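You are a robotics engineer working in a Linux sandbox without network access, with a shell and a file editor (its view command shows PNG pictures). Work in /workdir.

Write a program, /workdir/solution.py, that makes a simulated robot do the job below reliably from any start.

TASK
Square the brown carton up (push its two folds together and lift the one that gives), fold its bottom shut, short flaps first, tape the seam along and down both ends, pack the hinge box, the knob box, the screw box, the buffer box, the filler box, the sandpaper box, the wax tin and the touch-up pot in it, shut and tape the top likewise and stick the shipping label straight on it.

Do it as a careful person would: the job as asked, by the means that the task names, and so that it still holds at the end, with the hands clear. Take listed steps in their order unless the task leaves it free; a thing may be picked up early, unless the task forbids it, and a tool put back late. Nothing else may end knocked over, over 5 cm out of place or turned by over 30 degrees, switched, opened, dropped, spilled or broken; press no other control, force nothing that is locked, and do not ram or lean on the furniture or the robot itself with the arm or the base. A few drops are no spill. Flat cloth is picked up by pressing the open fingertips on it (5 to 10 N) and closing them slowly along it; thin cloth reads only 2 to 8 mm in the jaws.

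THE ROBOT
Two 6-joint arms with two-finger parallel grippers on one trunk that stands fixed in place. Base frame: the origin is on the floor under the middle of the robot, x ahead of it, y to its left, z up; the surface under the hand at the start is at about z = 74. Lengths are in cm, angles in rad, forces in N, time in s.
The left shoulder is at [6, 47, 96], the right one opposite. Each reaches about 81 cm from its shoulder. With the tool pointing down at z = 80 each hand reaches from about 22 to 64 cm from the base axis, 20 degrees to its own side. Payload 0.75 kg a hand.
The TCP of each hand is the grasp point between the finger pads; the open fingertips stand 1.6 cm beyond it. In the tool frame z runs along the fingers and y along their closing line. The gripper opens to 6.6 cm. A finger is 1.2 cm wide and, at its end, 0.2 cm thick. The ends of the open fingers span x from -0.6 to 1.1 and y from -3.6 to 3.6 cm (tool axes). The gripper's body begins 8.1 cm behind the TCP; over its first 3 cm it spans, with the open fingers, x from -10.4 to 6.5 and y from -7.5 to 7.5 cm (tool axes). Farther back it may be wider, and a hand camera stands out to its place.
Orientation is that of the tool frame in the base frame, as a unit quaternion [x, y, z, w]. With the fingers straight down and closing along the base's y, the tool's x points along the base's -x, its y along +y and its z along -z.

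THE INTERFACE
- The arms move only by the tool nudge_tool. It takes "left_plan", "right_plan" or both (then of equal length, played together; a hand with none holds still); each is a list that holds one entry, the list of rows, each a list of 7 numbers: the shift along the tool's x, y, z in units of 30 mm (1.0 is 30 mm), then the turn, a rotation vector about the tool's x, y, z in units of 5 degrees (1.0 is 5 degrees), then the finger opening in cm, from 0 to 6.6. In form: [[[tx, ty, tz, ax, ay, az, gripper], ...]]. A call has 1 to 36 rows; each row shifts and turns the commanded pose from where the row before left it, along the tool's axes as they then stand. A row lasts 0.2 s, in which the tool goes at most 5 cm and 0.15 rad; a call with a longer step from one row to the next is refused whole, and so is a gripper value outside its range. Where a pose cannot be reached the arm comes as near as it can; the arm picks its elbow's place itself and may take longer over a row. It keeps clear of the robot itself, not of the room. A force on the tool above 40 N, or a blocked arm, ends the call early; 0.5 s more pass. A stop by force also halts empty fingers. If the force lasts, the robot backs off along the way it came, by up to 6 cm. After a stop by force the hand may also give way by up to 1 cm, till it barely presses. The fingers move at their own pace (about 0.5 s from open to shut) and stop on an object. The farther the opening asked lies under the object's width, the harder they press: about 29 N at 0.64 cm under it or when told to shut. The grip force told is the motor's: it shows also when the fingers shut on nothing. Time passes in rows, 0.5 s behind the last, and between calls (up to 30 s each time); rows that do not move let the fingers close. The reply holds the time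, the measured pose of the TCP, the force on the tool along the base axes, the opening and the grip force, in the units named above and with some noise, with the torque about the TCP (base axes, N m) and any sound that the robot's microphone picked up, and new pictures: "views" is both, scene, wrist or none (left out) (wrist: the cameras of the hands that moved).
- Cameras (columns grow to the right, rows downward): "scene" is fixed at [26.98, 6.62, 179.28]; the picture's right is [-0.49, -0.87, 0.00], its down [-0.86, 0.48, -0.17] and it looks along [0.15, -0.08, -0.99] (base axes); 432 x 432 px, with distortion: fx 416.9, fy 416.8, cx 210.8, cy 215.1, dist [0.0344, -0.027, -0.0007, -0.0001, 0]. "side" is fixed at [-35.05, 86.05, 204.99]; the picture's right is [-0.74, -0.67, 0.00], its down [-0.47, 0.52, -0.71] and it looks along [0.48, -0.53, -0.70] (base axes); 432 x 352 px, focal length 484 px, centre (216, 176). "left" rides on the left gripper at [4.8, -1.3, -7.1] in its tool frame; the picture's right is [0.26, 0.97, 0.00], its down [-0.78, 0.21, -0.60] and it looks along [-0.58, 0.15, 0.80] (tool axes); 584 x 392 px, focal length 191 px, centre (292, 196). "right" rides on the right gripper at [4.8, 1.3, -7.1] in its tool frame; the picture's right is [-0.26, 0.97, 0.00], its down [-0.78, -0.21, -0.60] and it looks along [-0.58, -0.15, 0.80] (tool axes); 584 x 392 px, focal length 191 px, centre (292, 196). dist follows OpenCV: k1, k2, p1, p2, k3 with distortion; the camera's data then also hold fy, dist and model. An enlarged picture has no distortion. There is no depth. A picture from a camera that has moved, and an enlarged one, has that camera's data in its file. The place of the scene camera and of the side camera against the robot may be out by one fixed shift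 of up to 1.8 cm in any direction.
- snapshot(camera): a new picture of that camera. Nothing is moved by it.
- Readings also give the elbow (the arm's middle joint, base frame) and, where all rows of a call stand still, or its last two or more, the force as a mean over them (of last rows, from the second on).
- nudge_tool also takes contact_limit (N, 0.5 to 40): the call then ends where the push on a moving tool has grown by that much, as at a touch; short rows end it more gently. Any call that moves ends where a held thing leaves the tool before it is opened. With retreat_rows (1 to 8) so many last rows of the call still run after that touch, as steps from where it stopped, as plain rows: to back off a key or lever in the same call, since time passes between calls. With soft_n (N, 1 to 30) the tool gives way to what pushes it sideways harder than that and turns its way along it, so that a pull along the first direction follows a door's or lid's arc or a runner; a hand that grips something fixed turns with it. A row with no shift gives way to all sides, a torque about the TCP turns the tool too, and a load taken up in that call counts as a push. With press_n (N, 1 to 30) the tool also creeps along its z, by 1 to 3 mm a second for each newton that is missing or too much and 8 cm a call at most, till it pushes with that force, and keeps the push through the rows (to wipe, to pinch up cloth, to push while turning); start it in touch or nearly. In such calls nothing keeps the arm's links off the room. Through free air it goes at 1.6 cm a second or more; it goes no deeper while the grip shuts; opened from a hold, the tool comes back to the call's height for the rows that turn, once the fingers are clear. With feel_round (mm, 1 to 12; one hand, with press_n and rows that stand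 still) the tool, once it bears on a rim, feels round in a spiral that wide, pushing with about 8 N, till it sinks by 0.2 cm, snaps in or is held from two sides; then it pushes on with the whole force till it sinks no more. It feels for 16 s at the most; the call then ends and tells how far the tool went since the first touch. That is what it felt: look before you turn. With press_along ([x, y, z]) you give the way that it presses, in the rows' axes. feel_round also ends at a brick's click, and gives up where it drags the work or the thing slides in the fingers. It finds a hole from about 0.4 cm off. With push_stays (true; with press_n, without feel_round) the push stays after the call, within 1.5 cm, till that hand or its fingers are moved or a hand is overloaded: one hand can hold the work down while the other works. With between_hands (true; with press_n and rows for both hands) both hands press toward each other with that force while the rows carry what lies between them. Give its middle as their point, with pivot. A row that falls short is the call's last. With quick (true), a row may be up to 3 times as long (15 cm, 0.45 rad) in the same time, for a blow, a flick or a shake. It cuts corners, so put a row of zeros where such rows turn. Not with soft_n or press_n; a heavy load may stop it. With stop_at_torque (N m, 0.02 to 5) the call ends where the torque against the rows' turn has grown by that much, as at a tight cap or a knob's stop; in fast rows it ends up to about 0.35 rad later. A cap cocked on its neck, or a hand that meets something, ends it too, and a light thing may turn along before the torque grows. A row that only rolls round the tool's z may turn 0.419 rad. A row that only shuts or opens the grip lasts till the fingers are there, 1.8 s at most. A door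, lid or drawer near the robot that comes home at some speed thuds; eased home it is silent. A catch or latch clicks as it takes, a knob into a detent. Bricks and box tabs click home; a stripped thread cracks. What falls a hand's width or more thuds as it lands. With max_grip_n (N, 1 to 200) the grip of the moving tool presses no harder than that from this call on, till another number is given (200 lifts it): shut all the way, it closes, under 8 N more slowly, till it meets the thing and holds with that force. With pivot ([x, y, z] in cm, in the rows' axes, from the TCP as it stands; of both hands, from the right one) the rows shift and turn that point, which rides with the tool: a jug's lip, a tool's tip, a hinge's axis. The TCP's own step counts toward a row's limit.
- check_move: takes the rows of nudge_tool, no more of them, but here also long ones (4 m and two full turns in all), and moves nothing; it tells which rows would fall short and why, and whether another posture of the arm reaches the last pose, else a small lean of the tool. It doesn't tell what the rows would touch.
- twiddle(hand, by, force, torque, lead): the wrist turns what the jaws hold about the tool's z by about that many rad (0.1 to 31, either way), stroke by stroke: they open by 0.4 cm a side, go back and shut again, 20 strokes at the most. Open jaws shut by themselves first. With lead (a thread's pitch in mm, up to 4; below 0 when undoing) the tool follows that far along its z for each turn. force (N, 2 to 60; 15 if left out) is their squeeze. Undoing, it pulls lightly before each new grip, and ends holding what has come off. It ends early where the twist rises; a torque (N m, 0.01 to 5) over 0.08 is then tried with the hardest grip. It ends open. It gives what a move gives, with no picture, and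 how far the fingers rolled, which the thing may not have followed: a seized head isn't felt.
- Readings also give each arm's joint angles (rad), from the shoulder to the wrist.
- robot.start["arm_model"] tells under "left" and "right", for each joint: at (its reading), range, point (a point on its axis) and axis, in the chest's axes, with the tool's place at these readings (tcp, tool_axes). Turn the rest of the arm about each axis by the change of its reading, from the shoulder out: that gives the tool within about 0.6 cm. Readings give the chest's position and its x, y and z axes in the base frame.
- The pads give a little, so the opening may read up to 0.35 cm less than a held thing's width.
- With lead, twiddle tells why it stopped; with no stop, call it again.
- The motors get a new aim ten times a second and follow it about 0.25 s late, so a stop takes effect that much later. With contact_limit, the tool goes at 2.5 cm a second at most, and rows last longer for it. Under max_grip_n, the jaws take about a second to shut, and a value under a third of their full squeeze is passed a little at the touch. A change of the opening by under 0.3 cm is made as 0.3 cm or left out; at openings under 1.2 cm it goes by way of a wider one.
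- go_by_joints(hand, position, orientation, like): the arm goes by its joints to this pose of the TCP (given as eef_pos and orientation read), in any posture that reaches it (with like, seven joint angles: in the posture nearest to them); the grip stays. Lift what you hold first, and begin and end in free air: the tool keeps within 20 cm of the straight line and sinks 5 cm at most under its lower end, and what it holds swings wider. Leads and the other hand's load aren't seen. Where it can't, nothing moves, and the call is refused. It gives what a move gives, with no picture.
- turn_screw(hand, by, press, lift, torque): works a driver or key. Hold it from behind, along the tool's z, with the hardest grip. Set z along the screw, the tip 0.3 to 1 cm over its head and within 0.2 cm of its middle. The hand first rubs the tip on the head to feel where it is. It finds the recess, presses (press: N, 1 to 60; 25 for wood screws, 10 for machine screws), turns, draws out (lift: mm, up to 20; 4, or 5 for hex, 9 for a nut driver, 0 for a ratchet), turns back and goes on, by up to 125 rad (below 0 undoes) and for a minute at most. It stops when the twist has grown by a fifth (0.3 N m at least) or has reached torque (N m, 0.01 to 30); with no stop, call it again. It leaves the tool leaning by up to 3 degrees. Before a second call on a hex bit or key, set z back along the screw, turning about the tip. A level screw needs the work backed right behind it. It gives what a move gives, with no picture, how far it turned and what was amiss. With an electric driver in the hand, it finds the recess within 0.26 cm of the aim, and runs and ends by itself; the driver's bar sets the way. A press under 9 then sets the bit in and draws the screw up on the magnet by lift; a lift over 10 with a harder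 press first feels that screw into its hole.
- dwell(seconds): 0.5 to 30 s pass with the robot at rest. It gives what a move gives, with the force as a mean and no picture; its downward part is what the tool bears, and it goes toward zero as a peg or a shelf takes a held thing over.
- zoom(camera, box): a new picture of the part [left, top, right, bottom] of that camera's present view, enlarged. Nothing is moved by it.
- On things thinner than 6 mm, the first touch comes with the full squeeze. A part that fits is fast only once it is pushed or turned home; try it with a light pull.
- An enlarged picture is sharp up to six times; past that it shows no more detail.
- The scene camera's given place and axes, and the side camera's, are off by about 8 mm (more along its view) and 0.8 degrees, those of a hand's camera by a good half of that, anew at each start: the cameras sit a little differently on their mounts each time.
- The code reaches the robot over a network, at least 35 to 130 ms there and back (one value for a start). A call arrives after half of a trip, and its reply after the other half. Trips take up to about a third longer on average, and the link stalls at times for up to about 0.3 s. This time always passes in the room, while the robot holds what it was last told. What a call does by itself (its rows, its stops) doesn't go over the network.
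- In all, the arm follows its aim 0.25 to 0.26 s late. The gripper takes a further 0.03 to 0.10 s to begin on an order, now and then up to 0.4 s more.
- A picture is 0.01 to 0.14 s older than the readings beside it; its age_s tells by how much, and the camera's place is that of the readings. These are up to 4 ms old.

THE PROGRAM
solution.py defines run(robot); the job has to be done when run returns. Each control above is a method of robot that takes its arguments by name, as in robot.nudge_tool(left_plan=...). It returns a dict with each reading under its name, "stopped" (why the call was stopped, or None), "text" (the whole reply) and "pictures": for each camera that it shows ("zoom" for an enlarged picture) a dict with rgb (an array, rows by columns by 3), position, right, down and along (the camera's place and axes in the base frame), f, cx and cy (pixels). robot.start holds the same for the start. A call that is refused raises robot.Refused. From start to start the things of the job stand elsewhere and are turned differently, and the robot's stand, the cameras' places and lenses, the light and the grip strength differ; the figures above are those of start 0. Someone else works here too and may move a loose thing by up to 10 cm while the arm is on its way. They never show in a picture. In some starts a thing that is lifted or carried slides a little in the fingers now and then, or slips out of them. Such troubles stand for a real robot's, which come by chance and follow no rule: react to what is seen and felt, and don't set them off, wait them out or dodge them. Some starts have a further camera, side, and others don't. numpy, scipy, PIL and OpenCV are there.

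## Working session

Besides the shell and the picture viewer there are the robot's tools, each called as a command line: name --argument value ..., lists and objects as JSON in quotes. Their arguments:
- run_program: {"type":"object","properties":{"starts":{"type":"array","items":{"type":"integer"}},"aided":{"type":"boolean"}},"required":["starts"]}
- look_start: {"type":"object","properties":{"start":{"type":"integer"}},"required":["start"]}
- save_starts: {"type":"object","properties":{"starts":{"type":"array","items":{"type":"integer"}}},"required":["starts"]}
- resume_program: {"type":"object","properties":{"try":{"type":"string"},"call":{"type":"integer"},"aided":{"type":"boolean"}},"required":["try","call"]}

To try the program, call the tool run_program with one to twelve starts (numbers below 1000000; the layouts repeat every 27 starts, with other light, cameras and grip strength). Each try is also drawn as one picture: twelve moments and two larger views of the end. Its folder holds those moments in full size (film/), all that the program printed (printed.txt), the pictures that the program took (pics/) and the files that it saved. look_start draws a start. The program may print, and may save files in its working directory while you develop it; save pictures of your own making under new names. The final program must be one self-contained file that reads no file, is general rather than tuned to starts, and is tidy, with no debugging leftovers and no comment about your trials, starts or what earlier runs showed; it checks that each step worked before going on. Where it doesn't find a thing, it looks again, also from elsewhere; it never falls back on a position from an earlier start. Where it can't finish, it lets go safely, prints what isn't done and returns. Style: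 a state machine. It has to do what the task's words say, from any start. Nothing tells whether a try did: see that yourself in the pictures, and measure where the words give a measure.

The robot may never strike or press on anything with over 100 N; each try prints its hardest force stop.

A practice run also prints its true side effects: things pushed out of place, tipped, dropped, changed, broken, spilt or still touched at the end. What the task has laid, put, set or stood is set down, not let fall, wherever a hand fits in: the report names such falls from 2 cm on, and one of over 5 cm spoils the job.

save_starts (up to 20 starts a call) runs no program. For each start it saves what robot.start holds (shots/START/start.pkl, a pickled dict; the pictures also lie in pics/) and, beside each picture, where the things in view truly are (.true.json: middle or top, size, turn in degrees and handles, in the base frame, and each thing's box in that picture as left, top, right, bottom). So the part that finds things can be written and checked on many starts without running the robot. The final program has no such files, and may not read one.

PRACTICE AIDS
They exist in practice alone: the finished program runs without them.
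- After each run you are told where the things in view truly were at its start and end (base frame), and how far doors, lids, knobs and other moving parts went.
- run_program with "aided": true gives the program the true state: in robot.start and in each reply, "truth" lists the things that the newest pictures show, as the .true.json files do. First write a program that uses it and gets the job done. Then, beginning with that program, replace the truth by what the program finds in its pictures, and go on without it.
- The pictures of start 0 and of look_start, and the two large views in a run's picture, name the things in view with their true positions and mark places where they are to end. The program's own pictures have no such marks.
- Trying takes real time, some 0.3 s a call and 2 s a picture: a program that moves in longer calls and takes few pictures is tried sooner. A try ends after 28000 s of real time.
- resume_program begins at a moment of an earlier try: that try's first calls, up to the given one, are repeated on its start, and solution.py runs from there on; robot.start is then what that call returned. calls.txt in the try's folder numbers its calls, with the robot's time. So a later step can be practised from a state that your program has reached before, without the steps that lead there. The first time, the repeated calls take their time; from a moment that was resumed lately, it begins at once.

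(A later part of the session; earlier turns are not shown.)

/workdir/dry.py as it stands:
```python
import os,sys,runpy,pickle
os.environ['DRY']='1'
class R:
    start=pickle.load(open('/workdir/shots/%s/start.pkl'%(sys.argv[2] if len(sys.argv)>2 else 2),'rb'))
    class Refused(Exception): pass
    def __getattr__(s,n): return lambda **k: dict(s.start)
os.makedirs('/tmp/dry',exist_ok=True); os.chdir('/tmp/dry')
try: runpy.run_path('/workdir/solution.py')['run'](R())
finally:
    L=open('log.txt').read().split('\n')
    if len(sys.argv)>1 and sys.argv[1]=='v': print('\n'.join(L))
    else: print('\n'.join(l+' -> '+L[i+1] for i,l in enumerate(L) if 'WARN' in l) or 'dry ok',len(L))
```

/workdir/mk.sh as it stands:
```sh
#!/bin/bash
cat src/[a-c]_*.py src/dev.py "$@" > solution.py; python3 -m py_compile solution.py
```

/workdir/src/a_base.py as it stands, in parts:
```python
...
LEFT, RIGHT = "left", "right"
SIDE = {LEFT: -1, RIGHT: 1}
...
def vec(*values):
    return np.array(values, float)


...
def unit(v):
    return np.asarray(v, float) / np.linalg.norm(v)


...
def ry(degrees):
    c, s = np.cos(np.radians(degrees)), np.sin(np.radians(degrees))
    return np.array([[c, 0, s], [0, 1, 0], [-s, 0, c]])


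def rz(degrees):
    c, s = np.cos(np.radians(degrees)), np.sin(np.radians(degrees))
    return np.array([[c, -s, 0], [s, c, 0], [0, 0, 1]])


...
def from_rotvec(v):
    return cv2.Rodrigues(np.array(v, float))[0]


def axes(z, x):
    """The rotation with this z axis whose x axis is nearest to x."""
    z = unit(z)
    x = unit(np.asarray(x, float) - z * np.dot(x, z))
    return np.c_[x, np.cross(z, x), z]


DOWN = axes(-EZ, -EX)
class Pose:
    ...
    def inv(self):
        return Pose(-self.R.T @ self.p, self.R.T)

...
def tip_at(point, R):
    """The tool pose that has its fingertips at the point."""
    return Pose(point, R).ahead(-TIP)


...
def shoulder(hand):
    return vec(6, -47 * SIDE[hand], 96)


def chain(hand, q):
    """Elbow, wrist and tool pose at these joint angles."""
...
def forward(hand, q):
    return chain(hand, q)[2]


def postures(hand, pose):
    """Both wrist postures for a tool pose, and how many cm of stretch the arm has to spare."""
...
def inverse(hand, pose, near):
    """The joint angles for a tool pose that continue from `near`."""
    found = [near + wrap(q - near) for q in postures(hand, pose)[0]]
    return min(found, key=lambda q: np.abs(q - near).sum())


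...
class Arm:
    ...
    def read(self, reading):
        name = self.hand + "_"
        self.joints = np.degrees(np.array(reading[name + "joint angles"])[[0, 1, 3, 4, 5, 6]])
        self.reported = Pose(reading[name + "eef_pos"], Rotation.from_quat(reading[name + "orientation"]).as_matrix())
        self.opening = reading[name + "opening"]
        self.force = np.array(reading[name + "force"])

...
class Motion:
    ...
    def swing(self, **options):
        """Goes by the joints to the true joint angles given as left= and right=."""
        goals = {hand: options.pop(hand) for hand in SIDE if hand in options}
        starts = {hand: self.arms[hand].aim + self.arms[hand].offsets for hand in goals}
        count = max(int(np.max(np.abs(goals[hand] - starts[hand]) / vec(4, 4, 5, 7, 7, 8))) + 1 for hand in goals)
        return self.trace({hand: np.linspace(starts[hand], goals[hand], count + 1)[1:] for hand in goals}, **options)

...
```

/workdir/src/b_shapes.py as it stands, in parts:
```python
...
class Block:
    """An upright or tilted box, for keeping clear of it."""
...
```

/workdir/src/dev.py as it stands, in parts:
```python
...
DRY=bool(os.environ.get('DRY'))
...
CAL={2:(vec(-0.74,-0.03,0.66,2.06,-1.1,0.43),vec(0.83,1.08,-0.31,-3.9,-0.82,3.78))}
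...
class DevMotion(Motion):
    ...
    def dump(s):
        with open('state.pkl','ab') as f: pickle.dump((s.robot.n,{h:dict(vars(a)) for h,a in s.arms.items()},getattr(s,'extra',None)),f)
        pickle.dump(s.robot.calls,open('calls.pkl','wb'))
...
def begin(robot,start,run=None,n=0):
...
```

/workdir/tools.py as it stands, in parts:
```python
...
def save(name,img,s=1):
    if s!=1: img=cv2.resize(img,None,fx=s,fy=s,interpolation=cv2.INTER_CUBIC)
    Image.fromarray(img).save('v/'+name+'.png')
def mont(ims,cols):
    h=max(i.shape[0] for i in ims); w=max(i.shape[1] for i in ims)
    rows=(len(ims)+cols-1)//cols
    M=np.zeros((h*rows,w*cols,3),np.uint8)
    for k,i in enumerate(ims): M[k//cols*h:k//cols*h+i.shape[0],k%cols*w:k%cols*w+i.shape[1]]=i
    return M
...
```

View /workdir/v/a.png

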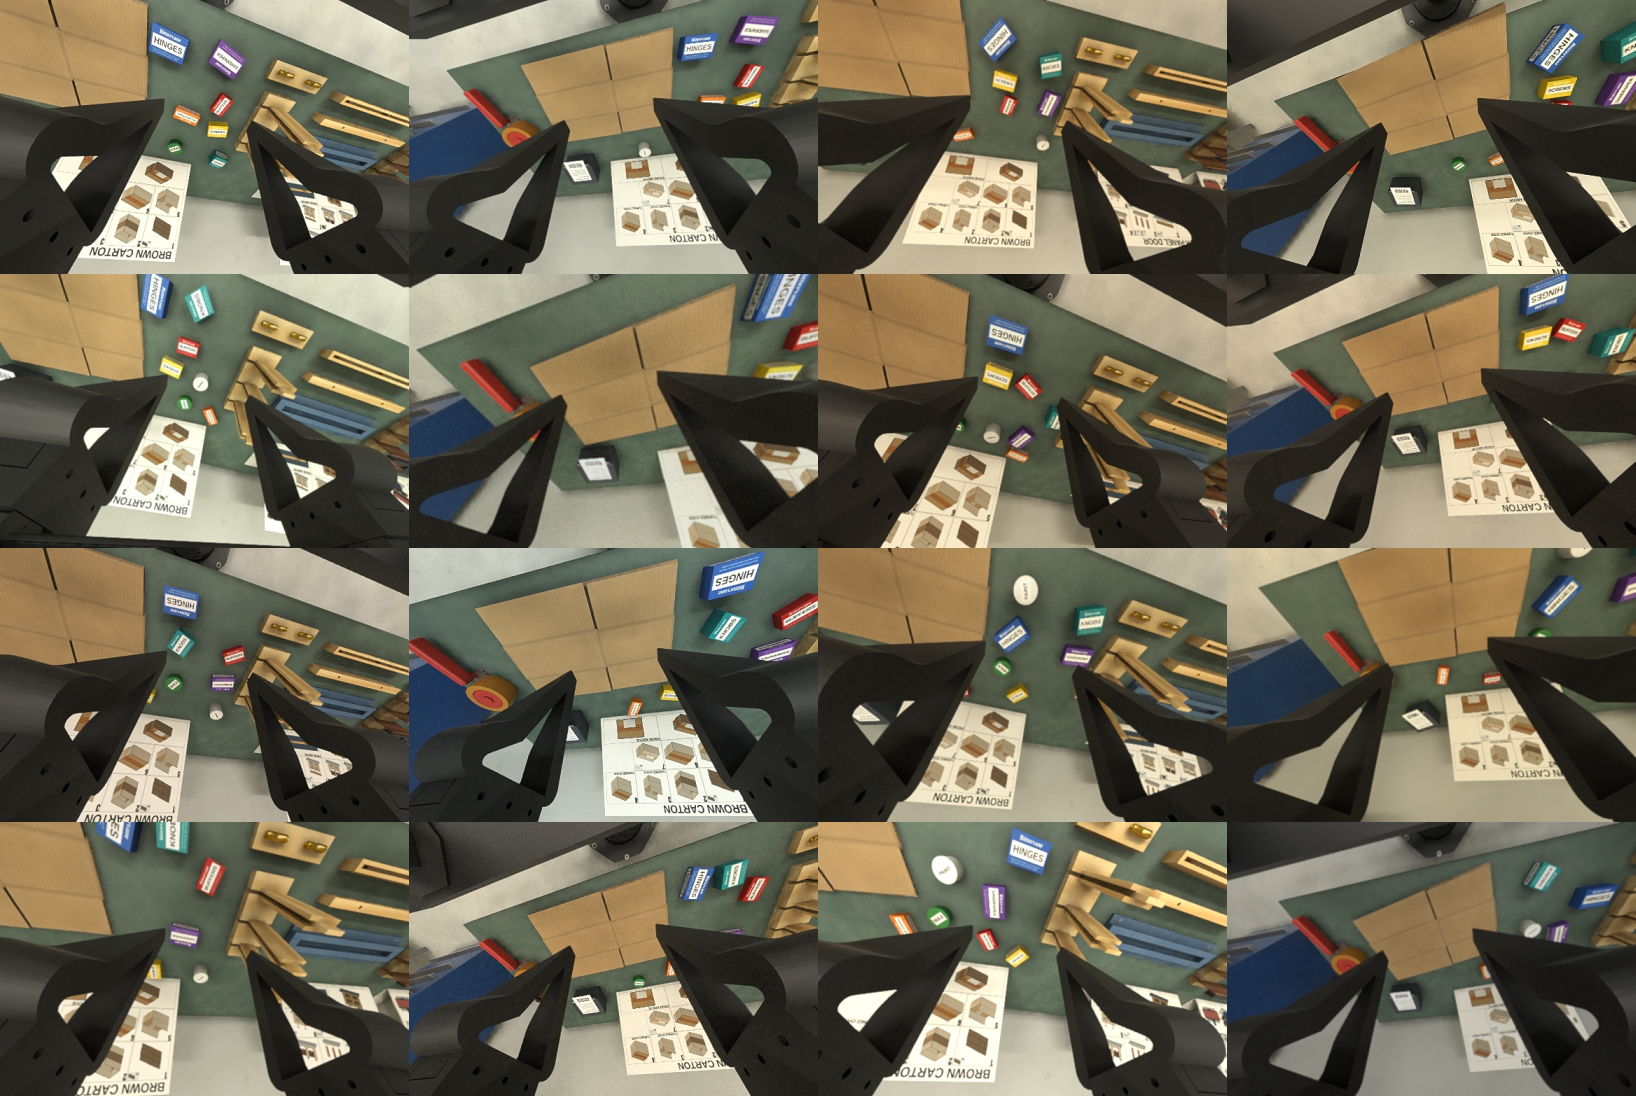

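```bash
cd /workdir && cat > exp/e33.py <<'EOF'
def stance(x,y,z,head,pitch,roll=0): return tip_at((x,y,z),rz(head)@ry(-pitch)@DOWN@rz(roll))
SURVEY=[(stance(31,15,103,-30,-5),stance(31,-15,103,30,-5)),
        (stance(34,32,106,5,0),stance(36,-42,102,-10,0)),
        (stance(47,28,106,-70,35,-45),stance(48,-36,104,80,35,50)),
        (stance(55,17,99,-10,18),stance(58,-26,99,10,18)),
        (stance(44,13,95,25,8),stance(44,-14,95,-25,8)),
        (stance(30,14,92,-15,50),stance(30,-14,92,15,50)),
        (stance(24,20,112,25,30,40),stance(24,-20,112,-25,30,-40)),
        (stance(38,11,110,-75,30),stance(38,-11,110,75,30))]
def run(robot):
    CAL[2]=(np.zeros(6),np.zeros(6))
    m,L,R=begin(robot,2); out=[]
    m.world=[Block('rack',Pose((48,45,84.5)),(10,17,10.5))]
    for a,b in SURVEY:
        m.swing(left=postures(LEFT,a)[0][0],right=postures(RIGHT,b)[0][0],views='wrist')
        if not DRY:
            for h in SIDE: out.append(dict(h=h,q=m.arms[h].joints,rep=(m.arms[h].reported.p,m.arms[h].reported.R),p=m.reply['pictures'][h],way=m.arms[h].way))
    pickle.dump((out,m.robot.truth),open('survey.pkl','wb'))
EOF
./mk.sh exp/e33.py && python dry.py v | cut -c1-200
```

```text
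1 l tip [ 31.  15. 103.] q [51 13 76  2 96 21] r tip [ 31. -15. 103.] q [51 13 76  2 96 21]
2 l tip [ 34.  32. 106.] q [28 -8 96  0 92 33] r tip [ 36. -42. 102.] q [  9 -10 106   0  84  19]
3 l tip [ 47.  28. 106.] q [ 11   3  91  32  69 -21] r tip [ 48. -36. 104.] q [ -2   8  88  35  80 -37]
4 l tip [55. 17. 99.] q [34 33 54 -7 77 25] r tip [ 58. -26.  99.] q [24 28 61 -4 73 14]
5 l tip [44. 13. 95.] q [45 30 66 -8 82 71] r tip [ 44. -14.  95.] q [44 28 68 -8 81 70]
6 l tip [30. 14. 92.] q [ 74   2 129 -71  44 112] r tip [ 30. -14.  92.] q [ 74   2 129 -71  44 112]
7 l tip [ 24.  20. 112.] q [ 75  -6  88 -30 102  55] r tip [ 24. -20. 112.] q [ 75  -6  88 -30 102  55]
8 l tip [ 38.  11. 110.] q [ 41   6  78  17  72 -36] r tip [ 38. -11. 110.] q [ 41   6  78  17  72 -36]
```

run_program --starts '[2,8,12,17,20,25]' --aided true

```text
start 2: the program ran to its end; ended at 20 s after 8 calls; force stops 0; side effects: none; picture: runs/072_start2/film.png
truly, at the start (base frame, cm): brown carton middle [41.0, -3.5, 74.2], turned -90.0 degrees; hinge box middle [37.1, 13.9, 75.8], turned -92.0 degrees; brown carton inside top [36.5, -3.5, 82.8], turned -90.0 degrees; knob box middle [27.5, 25.7, 76.0], turned 158.0 degrees; screw box middle [65.2, 21.4, 75.4], turned -83.0 degrees; buffer box middle [35.7, 29.5, 75.1], turned -169.0 degrees; filler box middle [52.3, 16.1, 75.1], turned -78.0 degrees; sandpaper box middle [47.8, 30.5, 75.2], turned -45.0 degrees; wax tin middle [61.5, -5.5, 75.3], turned -15.0 degrees; touch-up pot middle [36.5, 22.1, 76.0], turned -11.0 degrees; shipping label middle [65.5, -28.0, 81.5], turned -90.0 degrees; brown carton back bottom flap middle [31.6, -20.5, 75.2], turned to 0.0 degrees (shut 90.0, open 0.0); brown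 carton front bottom flap middle [31.6, -3.5, 74.2], turned to 0.0 degrees (shut 90.0, open 0.0); end rail middle [39.0, 42.5, 84.3], turned -90.0 degrees; brown carton left bottom flap middle [32.0, 0.0, 74.9], turned to 0.0 degrees (shut 90.0, open 0.0); brown carton back wall middle [41.0, -20.5, 75.2], turned to 178.0 degrees (shut 90.0, open 0.0)
truly, at the end (base frame, cm): hinge box middle [37.1, 13.9, 75.8], turned -92.0 degrees; brown carton inside top [36.5, -3.5, 82.8], turned -90.0 degrees; knob box middle [27.5, 25.7, 76.0], turned 158.0 degrees; screw box middle [65.2, 21.4, 75.4], turned -83.0 degrees; buffer box middle [35.7, 29.5, 75.1], turned -169.0 degrees; filler box middle [52.3, 16.1, 75.1], turned -78.0 degrees; sandpaper box middle [47.8, 30.5, 75.2], turned -45.0 degrees; wax tin middle [61.5, -5.5, 75.3], turned -15.0 degrees; touch-up pot middle [36.5, 22.1, 76.0], turned -11.0 degrees; shipping label middle [65.5, -28.0, 81.5], turned -90.0 degrees; brown carton back wall middle [41.0, -20.5, 75.2], turned to 178.0 degrees (shut 90.0, open 0.0); brown carton back bottom flap middle [31.6, -20.5, 75.2], turned to 0.0 degrees (shut 90.0, open 0.0); brown carton left wall middle [41.0, 0.0, 74.9], turned to 2.0 degrees (shut 90.0, open 0.0); brown carton front bottom flap middle [31.6, -3.5, 74.2], turned to 0.0 degrees (shut 90.0, open 0.0); brown carton left bottom flap middle [32.0, 0.0, 74.9], turned to 0.0 degrees (shut 90.0, open 0.0); brown carton right wall middle [41.0, -24.0, 74.5], turned to 2.0 degrees (shut 90.0, open 0.0)
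truly, parts that move: brown carton back bottom flap turns from 90 (shut) to 0 (open) degrees: 0 at the start, 0 to 0 on the way, 0 at the end; brown carton front bottom flap turns from 90 (shut) to 0 (open) degrees: 0 at the start, 0 to 0 on the way, 0 at the end; brown carton left bottom flap turns from 90 (shut) to 0 (open) degrees: 0 at the start, 0 to 0 on the way, 0 at the end; brown carton back wall turns from 90 (shut) to 0 (open) degrees: 178 at the start, 178 to 178 on the way, 178 at the end; brown carton right bottom flap turns from 90 (shut) to 0 (open) degrees: -0 at the start, -0 to -0 on the way, -0 at the end; brown carton right wall turns from 90 (shut) to 0 (open) degrees: 2 at the start, 2 to 2 on the way, 2 at the end; brown carton right top flap turns from 90 (shut) to 0 (open) degrees: -0 at the start, -0 to -0 on the way, -0 at the end; brown carton back top flap turns from 90 (shut) to 0 (open) degrees: 0 at the start, 0 to 0 on the way, 0 at the end

start 8: the program ran to its end; ended at 21 s after 8 calls; force stops 0; side effects: none; picture: runs/072_start8/film.png
truly, at the start (base frame, cm): brown carton middle [44.8, -2.0, 74.2], turned -85.0 degrees; hinge box middle [32.7, 13.5, 75.8], turned -7.0 degrees; brown carton inside top [40.3, -2.4, 82.8], turned -85.0 degrees; knob box middle [31.6, 23.3, 76.0], turned -139.0 degrees; screw box middle [47.7, 19.2, 75.4], turned -98.0 degrees; buffer box middle [41.1, 22.5, 75.1], turned 90.0 degrees; filler box middle [61.3, 35.6, 75.1], turned -143.0 degrees; sandpaper box middle [62.2, 8.1, 75.2], turned -87.0 degrees; wax tin middle [58.6, 25.3, 75.3], turned -154.0 degrees; touch-up pot middle [49.1, 28.5, 76.0], turned 159.0 degrees; shipping label middle [66.2, -26.3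, 81.5], turned -94.0 degrees; brown carton back bottom flap middle [36.9, -19.7, 75.2], turned to 0.0 degrees (shut 90.0, open 0.0); brown carton front bottom flap middle [35.4, -2.8, 74.2], turned to 0.0 degrees (shut 90.0, open 0.0); brown carton left bottom flap middle [35.5, 0.7, 74.9], turned to 0.0 degrees (shut 90.0, open 0.0); brown carton right bottom flap middle [37.6, -23.2, 74.5], turned to -0.0 degrees (shut 90.0, open 0.0); end rail middle [39.0, 42.5, 84.3], turned -90.0 degrees
truly, at the end (base frame, cm): brown carton middle [44.8, -2.0, 74.2], turned -85.0 degrees; hinge box middle [32.7, 13.5, 75.8], turned -7.0 degrees; brown carton inside top [40.3, -2.4, 82.8], turned -85.0 degrees; knob box middle [31.6, 23.3, 76.0], turned -139.0 degrees; screw box middle [47.7, 19.2, 75.4], turned -98.0 degrees; buffer box middle [41.1, 22.5, 75.1], turned 90.0 degrees; filler box middle [61.3, 35.6, 75.1], turned -143.0 degrees; sandpaper box middle [62.2, 8.1, 75.2], turned -87.0 degrees; wax tin middle [58.6, 25.3, 75.3], turned -154.0 degrees; touch-up pot middle [49.1, 28.5, 76.0], turned 159.0 degrees; shipping label middle [66.2, -26.3, 81.5], turned -94.0 degrees; brown carton back bottom flap middle [36.9, -19.7, 75.2], turned to 0.0 degrees (shut 90.0, open 0.0); brown carton back wall middle [46.3, -18.9, 75.2], turned to 178.0 degrees (shut 90.0, open 0.0); brown carton front bottom flap middle [35.4, -2.8, 74.2], turned to 0.0 degrees (shut 90.0, open 0.0); brown carton right bottom flap middle [37.6, -23.2, 74.5], turned to -0.0 degrees (shut 90.0, open 0.0); brown carton left bottom flap middle [35.5, 0.7, 74.9], turned to 0.0 degrees (shut 90.0, open 0.0)
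truly, parts that move: brown carton back bottom flap turns from 90 (shut) to 0 (open) degrees: 0 at the start, 0 to 0 on the way, 0 at the end; brown carton front bottom flap turns from 90 (shut) to 0 (open) degrees: 0 at the start, 0 to 0 on the way, 0 at the end; brown carton left bottom flap turns from 90 (shut) to 0 (open) degrees: 0 at the start, 0 to 0 on the way, 0 at the end; brown carton right bottom flap turns from 90 (shut) to 0 (open) degrees: -0 at the start, -0 to -0 on the way, -0 at the end; brown carton back wall turns from 90 (shut) to 0 (open) degrees: 178 at the start, 178 to 178 on the way, 178 at the end; brown carton right wall turns from 90 (shut) to 0 (open) degrees: 2 at the start, 2 to 2 on the way, 2 at the end; brown carton right top flap turns from 90 (shut) to 0 (open) degrees: -0 at the start, -0 to -0 on the way, -0 at the end; brown carton back top flap turns from 90 (shut) to 0 (open) degrees: 0 at the start, 0 to 0 on the way, 0 at the end

start 12: the program ran to its end; ended at 20 s after 8 calls; force stops 0; side effects: none; picture: runs/072_start12/film.png
truly, at the start (base frame, cm): brown carton middle [33.9, -6.2, 74.2], turned -82.0 degrees; hinge box middle [31.7, 16.4, 75.8], turned -75.0 degrees; brown carton inside top [29.5, -6.8, 82.8], turned -82.0 degrees; knob box middle [31.9, 25.6, 76.0], turned -84.0 degrees; screw box middle [41.5, 20.3, 75.4], turned 63.0 degrees; buffer box middle [40.7, 29.5, 75.1], turned 153.0 degrees; filler box middle [41.5, 10.9, 75.1], turned -157.0 degrees; sandpaper box middle [57.2, 29.7, 75.2], turned 65.0 degrees; wax tin middle [55.4, 16.6, 75.3], turned 117.0 degrees; touch-up pot middle [61.4, -3.3, 76.0], turned 166.0 degrees; shipping label middle [68.3,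 -25.3, 81.5], turned -109.0 degrees; brown carton left bottom flap middle [24.6, -4.0, 74.9], turned to 0.0 degrees (shut 90.0, open 0.0); brown carton front bottom flap middle [24.6, -7.5, 74.2], turned to 0.0 degrees (shut 90.0, open 0.0); brown carton left wall middle [33.5, -2.7, 74.9], turned to 2.0 degrees (shut 90.0, open 0.0); brown carton back bottom flap middle [26.9, -24.3, 75.2], turned to 0.0 degrees (shut 90.0, open 0.0); brown carton back wall middle [36.2, -23.1, 75.2], turned to 178.0 degrees (shut 90.0, open 0.0)
truly, at the end (base frame, cm): brown carton middle [33.9, -6.2, 74.2], turned -82.0 degrees; hinge box middle [31.7, 16.4, 75.8], turned -75.0 degrees; brown carton inside top [29.5, -6.8, 82.8], turned -82.0 degrees; knob box middle [31.9, 25.6, 76.0], turned -84.0 degrees; screw box middle [41.5, 20.3, 75.4], turned 63.0 degrees; buffer box middle [40.7, 29.5, 75.1], turned 153.0 degrees; filler box middle [41.5, 10.9, 75.1], turned -157.0 degrees; sandpaper box middle [57.2, 29.7, 75.2], turned 65.0 degrees; wax tin middle [55.4, 16.6, 75.3], turned 117.0 degrees; touch-up pot middle [61.4, -3.3, 76.0], turned 166.0 degrees; shipping label middle [68.3, -25.3, 81.5], turned -109.0 degrees; brown carton left wall middle [33.5, -2.7, 74.9], turned to 2.0 degrees (shut 90.0, open 0.0); brown carton back wall middle [36.2, -23.1, 75.2], turned to 178.0 degrees (shut 90.0, open 0.0); brown carton left top flap middle [42.4, -1.5, 74.9], turned to 0.0 degrees (shut 90.0, open 0.0); brown carton front top flap middle [43.2, -5.0, 74.2], turned to 0.0 degrees (shut 90.0, open 0.0); brown carton back top flap middle [45.5, -21.8, 75.2], turned to 0.0 degrees (shut 90.0, open 0.0)
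truly, parts that move: brown carton left bottom flap turns from 90 (shut) to 0 (open) degrees: 0 at the start, 0 to 0 on the way, 0 at the end; brown carton front bottom flap turns from 90 (shut) to 0 (open) degrees: 0 at the start, 0 to 0 on the way, 0 at the end; brown carton left wall turns from 90 (shut) to 0 (open) degrees: 2 at the start, 2 to 2 on the way, 2 at the end; brown carton back bottom flap turns from 90 (shut) to 0 (open) degrees: 0 at the start, 0 to 0 on the way, 0 at the end; brown carton back wall turns from 90 (shut) to 0 (open) degrees: 178 at the start, 178 to 178 on the way, 178 at the end; brown carton right top flap turns from 90 (shut) to 0 (open) degrees: -0 at the start, -0 to -0 on the way, -0 at the end; brown carton back top flap turns from 90 (shut) to 0 (open) degrees: 0 at the start, 0 to 0 on the way, 0 at the end; brown carton front top flap turns from 90 (shut) to 0 (open) degrees: 0 at the start, 0 to 0 on the way, 0 at the end

start 17: the program ran to its end; ended at 20 s after 8 calls; force stops 0; side effects: none; picture: runs/072_start17/film.png
truly, at the start (base frame, cm): brown carton middle [38.6, -13.6, 74.2], turned -91.0 degrees; hinge box middle [41.4, 4.9, 75.8], turned 141.0 degrees; brown carton inside top [34.2, -13.5, 82.8], turned -91.0 degrees; knob box middle [34.0, 20.0, 76.0], turned 112.0 degrees; screw box middle [59.9, 10.5, 75.4], turned 141.0 degrees; buffer box middle [63.6, -7.7, 75.1], turned -90.0 degrees; filler box middle [58.9, -24.7, 75.1], turned -16.0 degrees; sandpaper box middle [42.6, 22.3, 75.2], turned 98.0 degrees; wax tin middle [51.0, 4.1, 75.3], turned -122.0 degrees; touch-up pot middle [32.3, 5.7, 76.0], turned -158.0 degrees; shipping label middle [75.3, -38.0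, 81.5], turned -70.0 degrees; end rail middle [39.0, 32.5, 84.3], turned -90.0 degrees; brown carton left bottom flap middle [29.7, -9.9, 74.9], turned to 0.0 degrees (shut 90.0, open 0.0); brown carton left wall middle [38.7, -10.1, 74.9], turned to 2.0 degrees (shut 90.0, open 0.0); middle rail middle [45.5, 32.5, 84.3], turned -90.0 degrees; pin hinge middle [30.5, 29.7, 76.0], turned -90.0 degrees
truly, at the end (base frame, cm): brown carton middle [38.6, -13.6, 74.2], turned -91.0 degrees; hinge box middle [41.4, 4.9, 75.8], turned 141.0 degrees; brown carton inside top [34.2, -13.5, 82.8], turned -91.0 degrees; knob box middle [34.0, 20.0, 76.0], turned 112.0 degrees; screw box middle [59.9, 10.5, 75.4], turned 141.0 degrees; buffer box middle [63.6, -7.7, 75.1], turned -90.0 degrees; filler box middle [58.9, -24.7, 75.1], turned -16.0 degrees; sandpaper box middle [42.6, 22.3, 75.2], turned 98.0 degrees; wax tin middle [51.0, 4.1, 75.3], turned -122.0 degrees; touch-up pot middle [32.3, 5.7, 76.0], turned -158.0 degrees; shipping label middle [75.3, -38.0, 81.5], turned -70.0 degrees; end rail middle [39.0, 32.5, 84.3], turned -90.0 degrees; middle rail middle [45.5, 32.5, 84.3], turned -90.0 degrees; brown carton left wall middle [38.7, -10.1, 74.9], turned to 2.0 degrees (shut 90.0, open 0.0); brown carton left bottom flap middle [29.7, -9.9, 74.9], turned to 0.0 degrees (shut 90.0, open 0.0); end rail middle [52.0, 32.5, 84.3], turned -90.0 degrees
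truly, parts that move: brown carton left bottom flap turns from 90 (shut) to 0 (open) degrees: 0 at the start, 0 to 0 on the way, 0 at the end; brown carton left wall turns from 90 (shut) to 0 (open) degrees: 2 at the start, 2 to 2 on the way, 2 at the end; brown carton front bottom flap turns from 90 (shut) to 0 (open) degrees: 0 at the start, 0 to 0 on the way, 0 at the end; brown carton back wall turns from 90 (shut) to 0 (open) degrees: 178 at the start, 178 to 178 on the way, 178 at the end; brown carton back top flap turns from 90 (shut) to 0 (open) degrees: 0 at the start, 0 to 0 on the way, 0 at the end; brown carton front top flap turns from 90 (shut) to 0 (open) degrees: 0 at the start, 0 to 0 on the way, 0 at the end; brown carton left top flap turns from 90 (shut) to 0 (open) degrees: 0 at the start, 0 to 0 on the way, 0 at the end

start 20: the program ran to its end; ended at 20 s after 8 calls; force stops 0; side effects: none; picture: runs/072_start20/film.png
truly, at the start (base frame, cm): brown carton middle [50.9, -4.2, 74.2], turned -92.0 degrees; hinge box middle [36.2, 17.1, 75.8], turned -97.0 degrees; brown carton inside top [46.4, -4.0, 82.8], turned -92.0 degrees; knob box middle [29.5, 28.4, 76.0], turned 119.0 degrees; screw box middle [45.9, 24.8, 75.4], turned -104.0 degrees; buffer box middle [29.4, 2.6, 75.1], turned -45.0 degrees; filler box middle [45.3, 12.4, 75.1], turned 8.0 degrees; sandpaper box middle [53.2, 28.4, 75.2], turned -94.0 degrees; wax tin middle [63.0, 23.6, 75.3], turned -58.0 degrees; touch-up pot middle [55.3, 17.7, 76.0], turned 18.0 degrees; shipping label middle [72.2, -26.4, 81.5], turned -120.0 degrees; brown carton front bottom flap middle [41.5, -3.9, 74.2], turned to 0.0 degrees (shut 90.0, open 0.0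); brown carton left bottom flap middle [42.0, -0.4, 74.9], turned to 0.0 degrees (shut 90.0, open 0.0); brown carton back bottom flap middle [40.9, -20.8, 75.2], turned to 0.0 degrees (shut 90.0, open 0.0); brown carton right bottom flap middle [41.2, -24.4, 74.5], turned to -0.0 degrees (shut 90.0, open 0.0); brown carton left wall middle [51.0, -0.7, 74.9], turned to 2.0 degrees (shut 90.0, open 0.0)
truly, at the end (base frame, cm): brown carton middle [50.9, -4.2, 74.2], turned -92.0 degrees; hinge box middle [36.2, 17.1, 75.8], turned -97.0 degrees; brown carton inside top [46.4, -4.0, 82.8], turned -92.0 degrees; knob box middle [29.5, 28.4, 76.0], turned 119.0 degrees; screw box middle [45.9, 24.8, 75.4], turned -104.0 degrees; buffer box middle [29.4, 2.6, 75.1], turned -45.0 degrees; filler box middle [45.3, 12.4, 75.1], turned 8.0 degrees; sandpaper box middle [53.2, 28.4, 75.2], turned -94.0 degrees; wax tin middle [63.0, 23.6, 75.3], turned -58.0 degrees; touch-up pot middle [55.3, 17.7, 76.0], turned 18.0 degrees; shipping label middle [72.2, -26.4, 81.5], turned -120.0 degrees; brown carton back bottom flap middle [40.9, -20.8, 75.2], turned to 0.0 degrees (shut 90.0, open 0.0); brown carton front bottom flap middle [41.5, -3.9, 74.2], turned to 0.0 degrees (shut 90.0, open 0.0); brown carton left bottom flap middle [42.0, -0.4, 74.9], turned to 0.0 degrees (shut 90.0, open 0.0); brown carton right bottom flap middle [41.2, -24.4, 74.5], turned to -0.0 degrees (shut 90.0, open 0.0); brown carton back wall middle [50.3, -21.2, 75.2], turned to 178.0 degrees (shut 90.0, open 0.0)
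truly, parts that move: brown carton front bottom flap turns from 90 (shut) to 0 (open) degrees: 0 at the start, 0 to 0 on the way, 0 at the end; brown carton left bottom flap turns from 90 (shut) to 0 (open) degrees: 0 at the start, 0 to 0 on the way, 0 at the end; brown carton back bottom flap turns from 90 (shut) to 0 (open) degrees: 0 at the start, 0 to 0 on the way, 0 at the end; brown carton right bottom flap turns from 90 (shut) to 0 (open) degrees: -0 at the start, -0 to -0 on the way, -0 at the end; brown carton left wall turns from 90 (shut) to 0 (open) degrees: 2 at the start, 2 to 2 on the way, 2 at the end; brown carton right wall turns from 90 (shut) to 0 (open) degrees: 2 at the start, 2 to 2 on the way, 2 at the end; brown carton back top flap turns from 90 (shut) to 0 (open) degrees: 0 at the start, 0 to 0 on the way, 0 at the end; brown carton back wall turns from 90 (shut) to 0 (open) degrees: 178 at the start, 178 to 178 on the way, 178 at the end

start 25: the program ran to its end; ended at 21 s after 8 calls; force stops 0; side effects: none; picture: runs/072_start25/film.png
truly, at the start (base frame, cm): brown carton middle [40.4, 8.6, 74.2], turned -89.0 degrees; hinge box middle [33.7, 26.4, 75.8], turned -136.0 degrees; brown carton inside top [36.0, 8.5, 82.8], turned -89.0 degrees; knob box middle [38.1, 36.8, 76.0], turned -13.0 degrees; screw box middle [62.1, 31.8, 75.4], turned -150.0 degrees; buffer box middle [64.6, 48.8, 75.1], turned 148.0 degrees; filler box middle [62.5, 8.9, 75.1], turned -84.0 degrees; sandpaper box middle [50.6, 40.0, 75.2], turned -44.0 degrees; wax tin middle [51.2, 26.6, 75.3], turned 109.0 degrees; touch-up pot middle [62.6, 20.3, 76.0], turned -130.0 degrees; shipping label middle [65.8, -18.0, 81.5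], turned -84.0 degrees; end rail middle [39.0, 52.5, 84.3], turned -90.0 degrees; middle rail middle [45.5, 52.5, 84.3], turned -90.0 degrees; end rail middle [52.0, 52.5, 84.3], turned -90.0 degrees; brown carton back bottom flap middle [31.3, -8.6, 75.2], turned to 0.0 degrees (shut 90.0, open 0.0); brown carton front bottom flap middle [31.1, 8.4, 74.2], turned to 0.0 degrees (shut 90.0, open 0.0)
truly, at the end (base frame, cm): brown carton middle [40.4, 8.6, 74.2], turned -89.0 degrees; hinge box middle [33.7, 26.4, 75.8], turned -136.0 degrees; brown carton inside top [36.0, 8.5, 82.8], turned -89.0 degrees; knob box middle [38.1, 36.8, 76.0], turned -13.0 degrees; screw box middle [62.1, 31.8, 75.4], turned -150.0 degrees; buffer box middle [64.6, 48.8, 75.1], turned 148.0 degrees; filler box middle [62.5, 8.9, 75.1], turned -84.0 degrees; sandpaper box middle [50.6, 40.0, 75.2], turned -44.0 degrees; wax tin middle [51.2, 26.6, 75.3], turned 109.0 degrees; touch-up pot middle [62.6, 20.3, 76.0], turned -130.0 degrees; shipping label middle [65.8, -18.0, 81.5], turned -84.0 degrees; brown carton left wall middle [40.4, 12.1, 74.9], turned to 2.0 degrees (shut 90.0, open 0.0); brown carton left bottom flap middle [31.4, 11.9, 74.9], turned to 0.0 degrees (shut 90.0, open 0.0); brown carton back wall middle [40.7, -8.4, 75.2], turned to 178.0 degrees (shut 90.0, open 0.0); brown carton back bottom flap middle [31.3, -8.6, 75.2], turned to 0.0 degrees (shut 90.0, open 0.0); brown carton front bottom flap middle [31.1, 8.4, 74.2], turned to 0.0 degrees (shut 90.0, open 0.0)
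truly, parts that move: brown carton back bottom flap turns from 90 (shut) to 0 (open) degrees: 0 at the start, 0 to 0 on the way, 0 at the end; brown carton front bottom flap turns from 90 (shut) to 0 (open) degrees: 0 at the start, 0 to 0 on the way, 0 at the end; brown carton left bottom flap turns from 90 (shut) to 0 (open) degrees: 0 at the start, 0 to 0 on the way, 0 at the end; brown carton left wall turns from 90 (shut) to 0 (open) degrees: 2 at the start, 2 to 2 on the way, 2 at the end; brown carton back wall turns from 90 (shut) to 0 (open) degrees: 178 at the start, 178 to 178 on the way, 178 at the end; brown carton left top flap turns from 90 (shut) to 0 (open) degrees: 0 at the start, 0 to 0 on the way, 0 at the end; brown carton front top flap turns from 90 (shut) to 0 (open) degrees: 0 at the start, 0 to 0 on the way, 0 at the end; brown carton back top flap turns from 90 (shut) to 0 (open) degrees: 0 at the start, 0 to 0 on the way, 0 at the end
```

```bash
cd /workdir && ls runs | tail -6 && python - <<'EOF'
from tools import *
out,T=pickle.load(open(glob.glob('runs/*_start17/survey.pkl')[0],'rb'))
save('a',mont([cv2.resize(e['p']['rgb'],None,fx=.7,fy=.7,interpolation=cv2.INTER_AREA) for e in out],4))
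EOF
```

```text
072_start12
072_start17
072_start2
072_start20
072_start25
072_start8
```

View /workdir/v/a.png

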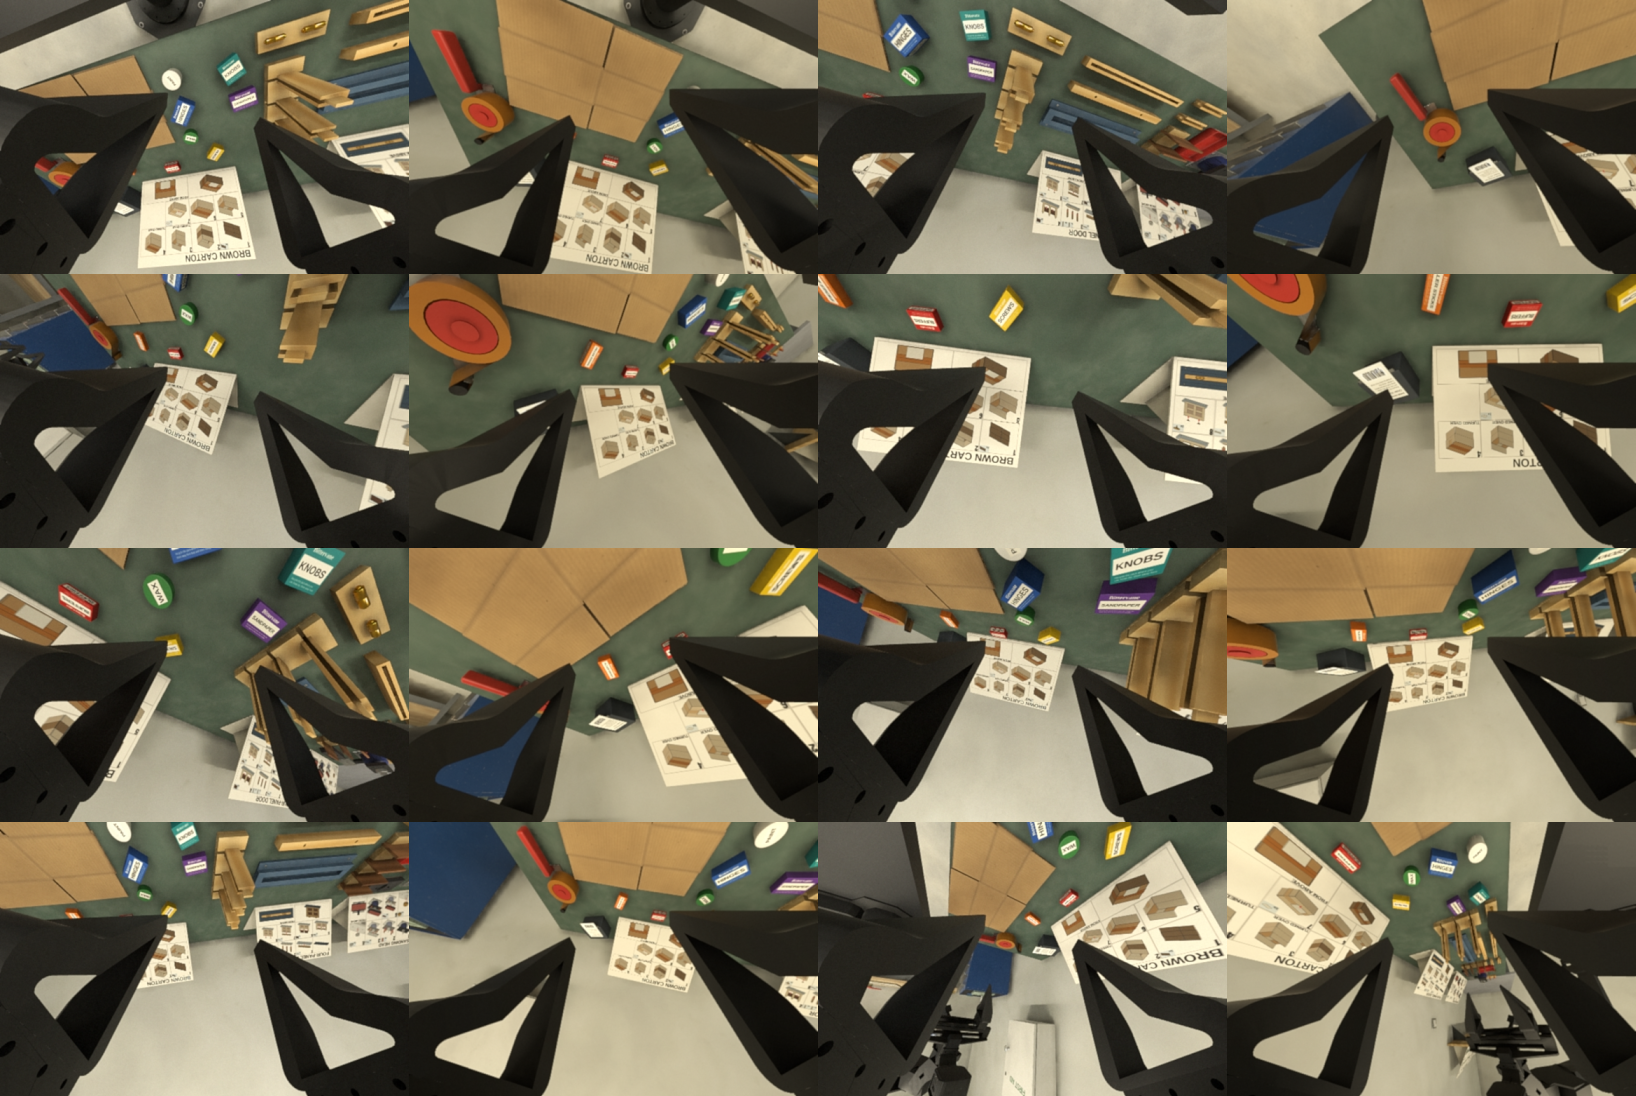

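```bash
cd /workdir && cat > t_cal.py <<'EOF'
import sys,glob,pickle,time
exec(open('src/a_base.py').read()); exec(open('src/b_shapes.py').read())
from tools import save,mont,truth
np.set_printoptions(precision=2,suppress=True,linewidth=200)
class A:
    def __init__(s,h): s.hand=h; s.offsets=np.zeros(6); s.mount=Pose(); s.flex=np.zeros(2)
def moments(h,q):
    e,w,t=chain(h,q); o=rz(SIDE[h]*q[0])[:,0]
    return vec((0.5*e+0.6*w+0.3*t.p-1.4*shoulder(h))@o/50,(0.6*w+0.3*t.p-.9*e)@o/25)
class View:
    def __init__(s,arm,p,q,rep):
        s.arm=arm; s.rgb=p['rgb']; s.f=p['f']; s.c=vec(p['cx'],p['cy']); s.q=inverse(arm.hand,rep,q)
        s.seat=rep.inv()@Pose(p['position'],axes(p['along'],p['right'])); s.mom=moments(arm.hand,s.q)
    def place(s):
        a=s.arm; s.pose=forward(a.hand,s.q+a.offsets+np.r_[0,a.flex*s.mom,0,0,0])@s.seat@a.mount; return s.pose
def load(run):
    out,T=pickle.load(open(run+'/survey.pkl','rb')); arms={h:A(h) for h in SIDE}
    return [View(arms[e['h']],e['p'],e['q'],Pose(*e['rep'])) for e in out],arms,T
def fingermask(views):
    g=np.percentile([v.rgb.max(2) for v in views],85,axis=0); return (g<80).astype(np.uint8)
def tips(v,mask):
    out=[]; ys,xs=np.nonzero(cv2.morphologyEx(mask,cv2.MORPH_OPEN,np.ones((2,2)))); P=np.c_[xs,ys]
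    for s in(-1,1):
        q=v.seat.inv()@np.array([(1,s*3.4,1.6),(2,s*4.3,-3)]); u=v.c+v.f*q[:,:2]/q[:,2:]; d=unit(u[0]-u[1])
        near=P[np.linalg.norm(P-u[0],axis=1)<35]; k=near@d; out.append(near[k>k.max()-2].mean(0))
    return np.array(out)
def feats(v,mask):
    k,d=cv2.SIFT_create(contrastThreshold=0.02,enable_precise_upscale=True).detectAndCompute(cv2.cvtColor(v.rgb,cv2.COLOR_RGB2GRAY),1-cv2.dilate(mask,np.ones((13,13))))
    u=np.array([a.pt for a in k])+.5
    return np.c_[(u-v.c)/v.f,np.ones(len(u))],np.sqrt(d/d.sum(1,keepdims=True))
def matches(F):
    M=[]
    for i in range(len(F)):
        for j in range(i):
            D=np.sqrt(np.maximum(2-2*F[i][1]@F[j][1].T,0)); a=D.argmin(1); ds=np.partition(D,1,axis=1)
            for k in np.where((D.argmin(0)[a]==np.arange(len(a)))&(ds[:,0]<.75*ds[:,1]))[0]: M.append((i,j,*F[i][0][k],*F[j][0][a[k]]))
    return np.array(M)
def epi(V,M):
    P=[v.place() for v in V]; C=np.array([p.p for p in P]); R=np.array([p.R for p in P])
    i=M[:,0].astype(int);j=M[:,1].astype(int); a=np.einsum('nij,nj->ni',R[i],M[:,2:5]); b=np.einsum('nij,nj->ni',R[j],M[:,5:8]); t=C[j]-C[i]
    na=np.cross(t,b);nb=np.cross(a,t); e=(a*na).sum(1)
    ga=np.einsum('nij,ni->nj',R[i],na)[:,:2]; gb=np.einsum('nij,ni->nj',R[j],nb)[:,:2]
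    return 190*e/np.sqrt((ga**2).sum(1)+(gb**2).sum(1))
def prep(run):
    V,arms,T=load(run); masks={h:fingermask([v for v in V if v.arm.hand==h]) for h in SIDE}
    M=matches([feats(v,masks[v.arm.hand]) for v in V]); tp={h:tips(V[k],masks[h]) for k,h in enumerate(SIDE)}
    return V,arms,T,masks,M,tp
def calib(V,arms,M,tp=None,flex=0,wm=.3,TIPS=None):
    pri=np.tile(1/np.r_[[2.5]*6,[.35]*3,[.5]*3,[flex+1e-4]*2],2)
    def f(x):
        r=[]
        for k,(a,o) in enumerate(zip(arms.values(),x.reshape(2,-1))):
            a.offsets=o[:6]; a.mount=Pose(o[6:9],from_rotvec(np.radians(o[9:12]))); a.flex=o[12:]
            if tp:
                q=(V[k].seat@a.mount).inv()@(TIPS*vec(1,SIDE[a.hand],1))[::SIDE[a.hand]]; r.append((V[k].c+V[k].f*q[:,:2]/q[:,2:]-tp[a.hand]).ravel()/1.)
        return np.concatenate([epi(V,M),*r,x*pri])
    x=np.zeros(28)
    for c in(20,12,8,5,3,2,1.4,1,.7,.7,.7):
        r=f(x); J=np.array([(f(x+d*1e-4)-r)/1e-4 for d in np.eye(28)]).T
        w=np.ones(len(r)); w[:len(M)]=wm/(1+(r[:len(M)]/c)**2)/max(1,c)
        x=x-np.linalg.solve(J.T@(J*w[:,None]),J.T@(w*r))
    r=f(x); return x,r[:len(M)],r[len(M):-28]
if __name__=='__main__':
    ims=[]
    for run in sorted(glob.glob('runs/072*')):
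        t=time.time(); V,arms,T,masks,M,tp=prep(run)
        for flex in(0,1):
            x,r,_=calib(V,arms,M,flex=flex); print(run[5:],len(M),(abs(r)<1).sum(),'%.2f'%np.median(abs(r[abs(r)<2])),x[:14],x[14:],'%.1fs'%(time.time()-t))
        for k,h in enumerate(SIDE):
            P=V[k].seat@arms[h].mount; d=np.c_[(tp[h]-V[k].c)/V[k].f,[1,1]]@P.R.T
            print('    tips',(P.p+d*((1.6-P.p[2])/d[:,2:])).ravel(),V[k].seat.p,end='')
            im=cv2.cvtColor(masks[h]*200,cv2.COLOR_GRAY2RGB); [cv2.circle(im,tuple(int(a) for a in u),4,(255,0,0)) for u in tp[h]]; ims.append(im[60:260,100:480])
        print()
    save('a',mont(ims,4))
EOF
python t_cal.py
```

```text
072_start12 2055 1133 0.23 [-0.13 -0.02  0.14 -0.06 -0.81 -2.75 -0.1  -0.14 -0.24 -0.12  0.06  0.2   0.   -0.  ] [-0.21 -0.49  0.21  1.3  -1.55 -0.44  0.14 -0.22 -0.67 -0.29  0.34  0.19 -0.    0.  ] 1.2s
072_start12 2055 1132 0.23 [-0.11  0.03  0.53 -0.1  -0.75 -2.75 -0.11 -0.15 -0.27 -0.14  0.03  0.18  0.   -0.43] [-0.22 -0.6  -0.11  1.32 -1.6  -0.45  0.12 -0.18 -0.64 -0.27  0.31  0.18 -0.04  0.41] 1.5s
    tips [ 0.51 -3.28  1.6   0.13  3.67  1.6 ] [ 4.75 -1.2  -7.09]    tips [ 0.45 -3.47  1.6   0.67  3.25  1.6 ] [ 4.85  1.22 -7.17]
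072_start17 4729 3049 0.22 [ 1.29 -0.25  0.4  -2.7  -3.02  0.88 -0.52  0.33  0.18 -0.28 -0.24 -0.1  -0.   -0.  ] [ 1.16  0.38 -0.16 -3.41 -1.82 -1.54 -0.5   0.44  0.6  -0.27 -0.26 -0.15  0.   -0.  ] 1.6s
072_start17 4729 3076 0.21 [ 1.25  0.04  0.63 -2.74 -2.92  0.86 -0.52  0.27  0.14 -0.36 -0.27 -0.12 -0.13 -0.43] [ 1.05  0.56  1.03 -3.49 -1.63 -1.52 -0.4   0.32  0.51 -0.36 -0.16 -0.1   0.07 -1.43] 2.1s
    tips [ 0.7  -3.22  1.6   0.26  3.69  1.6 ] [ 4.8  -1.13 -7.1 ]    tips [ 0.37 -3.61  1.6   0.64  3.49  1.6 ] [ 4.83  1.2  -7.19]
072_start2 2382 1214 0.40 [-0.28 -0.52  0.47  2.26 -0.62  0.56 -0.05  0.12 -0.13 -0.72 -0.05 -0.05  0.   -0.  ] [ 1.25 -0.47  0.73 -3.86 -0.12  4.15 -0.31  0.29 -0.78  0.01  0.16  0.38 -0.   -0.  ] 1.3s
072_start2 2382 1235 0.36 [-0.37 -1.6   2.07  2.08 -0.66  0.52 -0.15  0.22 -0.14 -0.65 -0.1  -0.07  0.53 -0.95] [ 1.28 -0.17  0.78 -3.89  0.02  4.13 -0.3   0.25 -0.82 -0.08  0.19  0.4  -0.2  -0.38] 1.7s
    tips [ 0.58 -3.2   1.6   0.24  3.78  1.6 ] [ 4.89 -1.29 -7.09]    tips [ 0.19 -3.55  1.6   0.44  3.51  1.6 ] [ 4.72  1.26 -7.18]
072_start20 3097 1871 0.25 [ 0.15 -0.14  0.09 -1.33  0.61 -3.12  0.66  0.33 -0.02 -0.3   0.04  0.03  0.   -0.  ] [ 0.98 -0.06  0.12 -1.4  -1.07  0.66  0.04  0.06  0.15  0.11 -0.11 -0.05 -0.   -0.  ] 1.3s
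072_start20 3097 1871 0.24 [ 0.12 -0.63  0.93 -1.42  0.65 -3.12  0.62  0.4  -0.04 -0.28  0.01  0.02  0.22 -0.57] [ 1.02  0.17  0.07 -1.42 -1.    0.64  0.04  0.1   0.11  0.04 -0.09 -0.04 -0.14 -0.15] 1.7s
    tips [ 0.62 -3.37  1.6   0.44  3.5   1.6 ] [ 4.91 -1.25 -7.07]    tips [ 0.06 -3.52  1.6   0.45  3.41  1.6 ] [ 4.76  1.29 -7.14]
072_start25 2698 1586 0.35 [ 0.42  0.17  0.33 -2.55 -0.11  1.13  0.21  0.14  0.1   0.23 -0.33 -0.35  0.   -0.  ] [ 0.45  0.15  0.01 -0.13 -1.26  2.59  0.01  0.05  0.37  0.01 -0.74 -0.42 -0.   -0.  ] 1.2s
072_start25 2698 1609 0.32 [ 0.44 -0.71  1.71 -2.71 -0.08  1.1   0.15  0.29  0.05  0.27 -0.37 -0.37  0.39 -0.9 ] [ 0.51  0.02  0.44 -0.14 -1.15  2.63  0.04  0.14  0.29 -0.06 -0.73 -0.42 -0.03 -0.43] 1.6s
    tips [ 0.59 -3.34  1.6   0.33  3.71  1.6 ] [ 4.92 -1.25 -7.1 ]    tips [ 0.31 -3.51  1.6   0.53  3.22  1.6 ] [ 4.72  1.29 -7.19]
072_start8 2883 1199 0.52 [ 0.22 -0.24  0.03  2.9  -2.16  0.78 -0.06 -0.07 -1.27 -0.46 -0.23 -0.2   0.   -0.  ] [-0.57 -0.79  1.   -0.49  1.13  0.23  0.44  0.01  0.22  0.05 -0.36 -0.36 -0.   -0.  ] 1.4s
072_start8 2883 1230 0.47 [ 0.02 -1.91  2.03  2.69 -2.3   0.73 -0.24  0.08 -1.25 -0.4  -0.28 -0.19  0.77 -0.89] [-0.42 -0.43  1.31 -0.51  1.36  0.31  0.47  0.02  0.13 -0.03 -0.32 -0.33 -0.09 -0.83] 1.8s
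    tips [ 0.77 -3.48  1.6   0.58  3.51  1.6 ] [ 4.94 -1.27 -7.1 ]    tips [ 0.19 -3.49  1.6   0.47  3.69  1.6 ] [ 4.71  1.26 -7.18]
```

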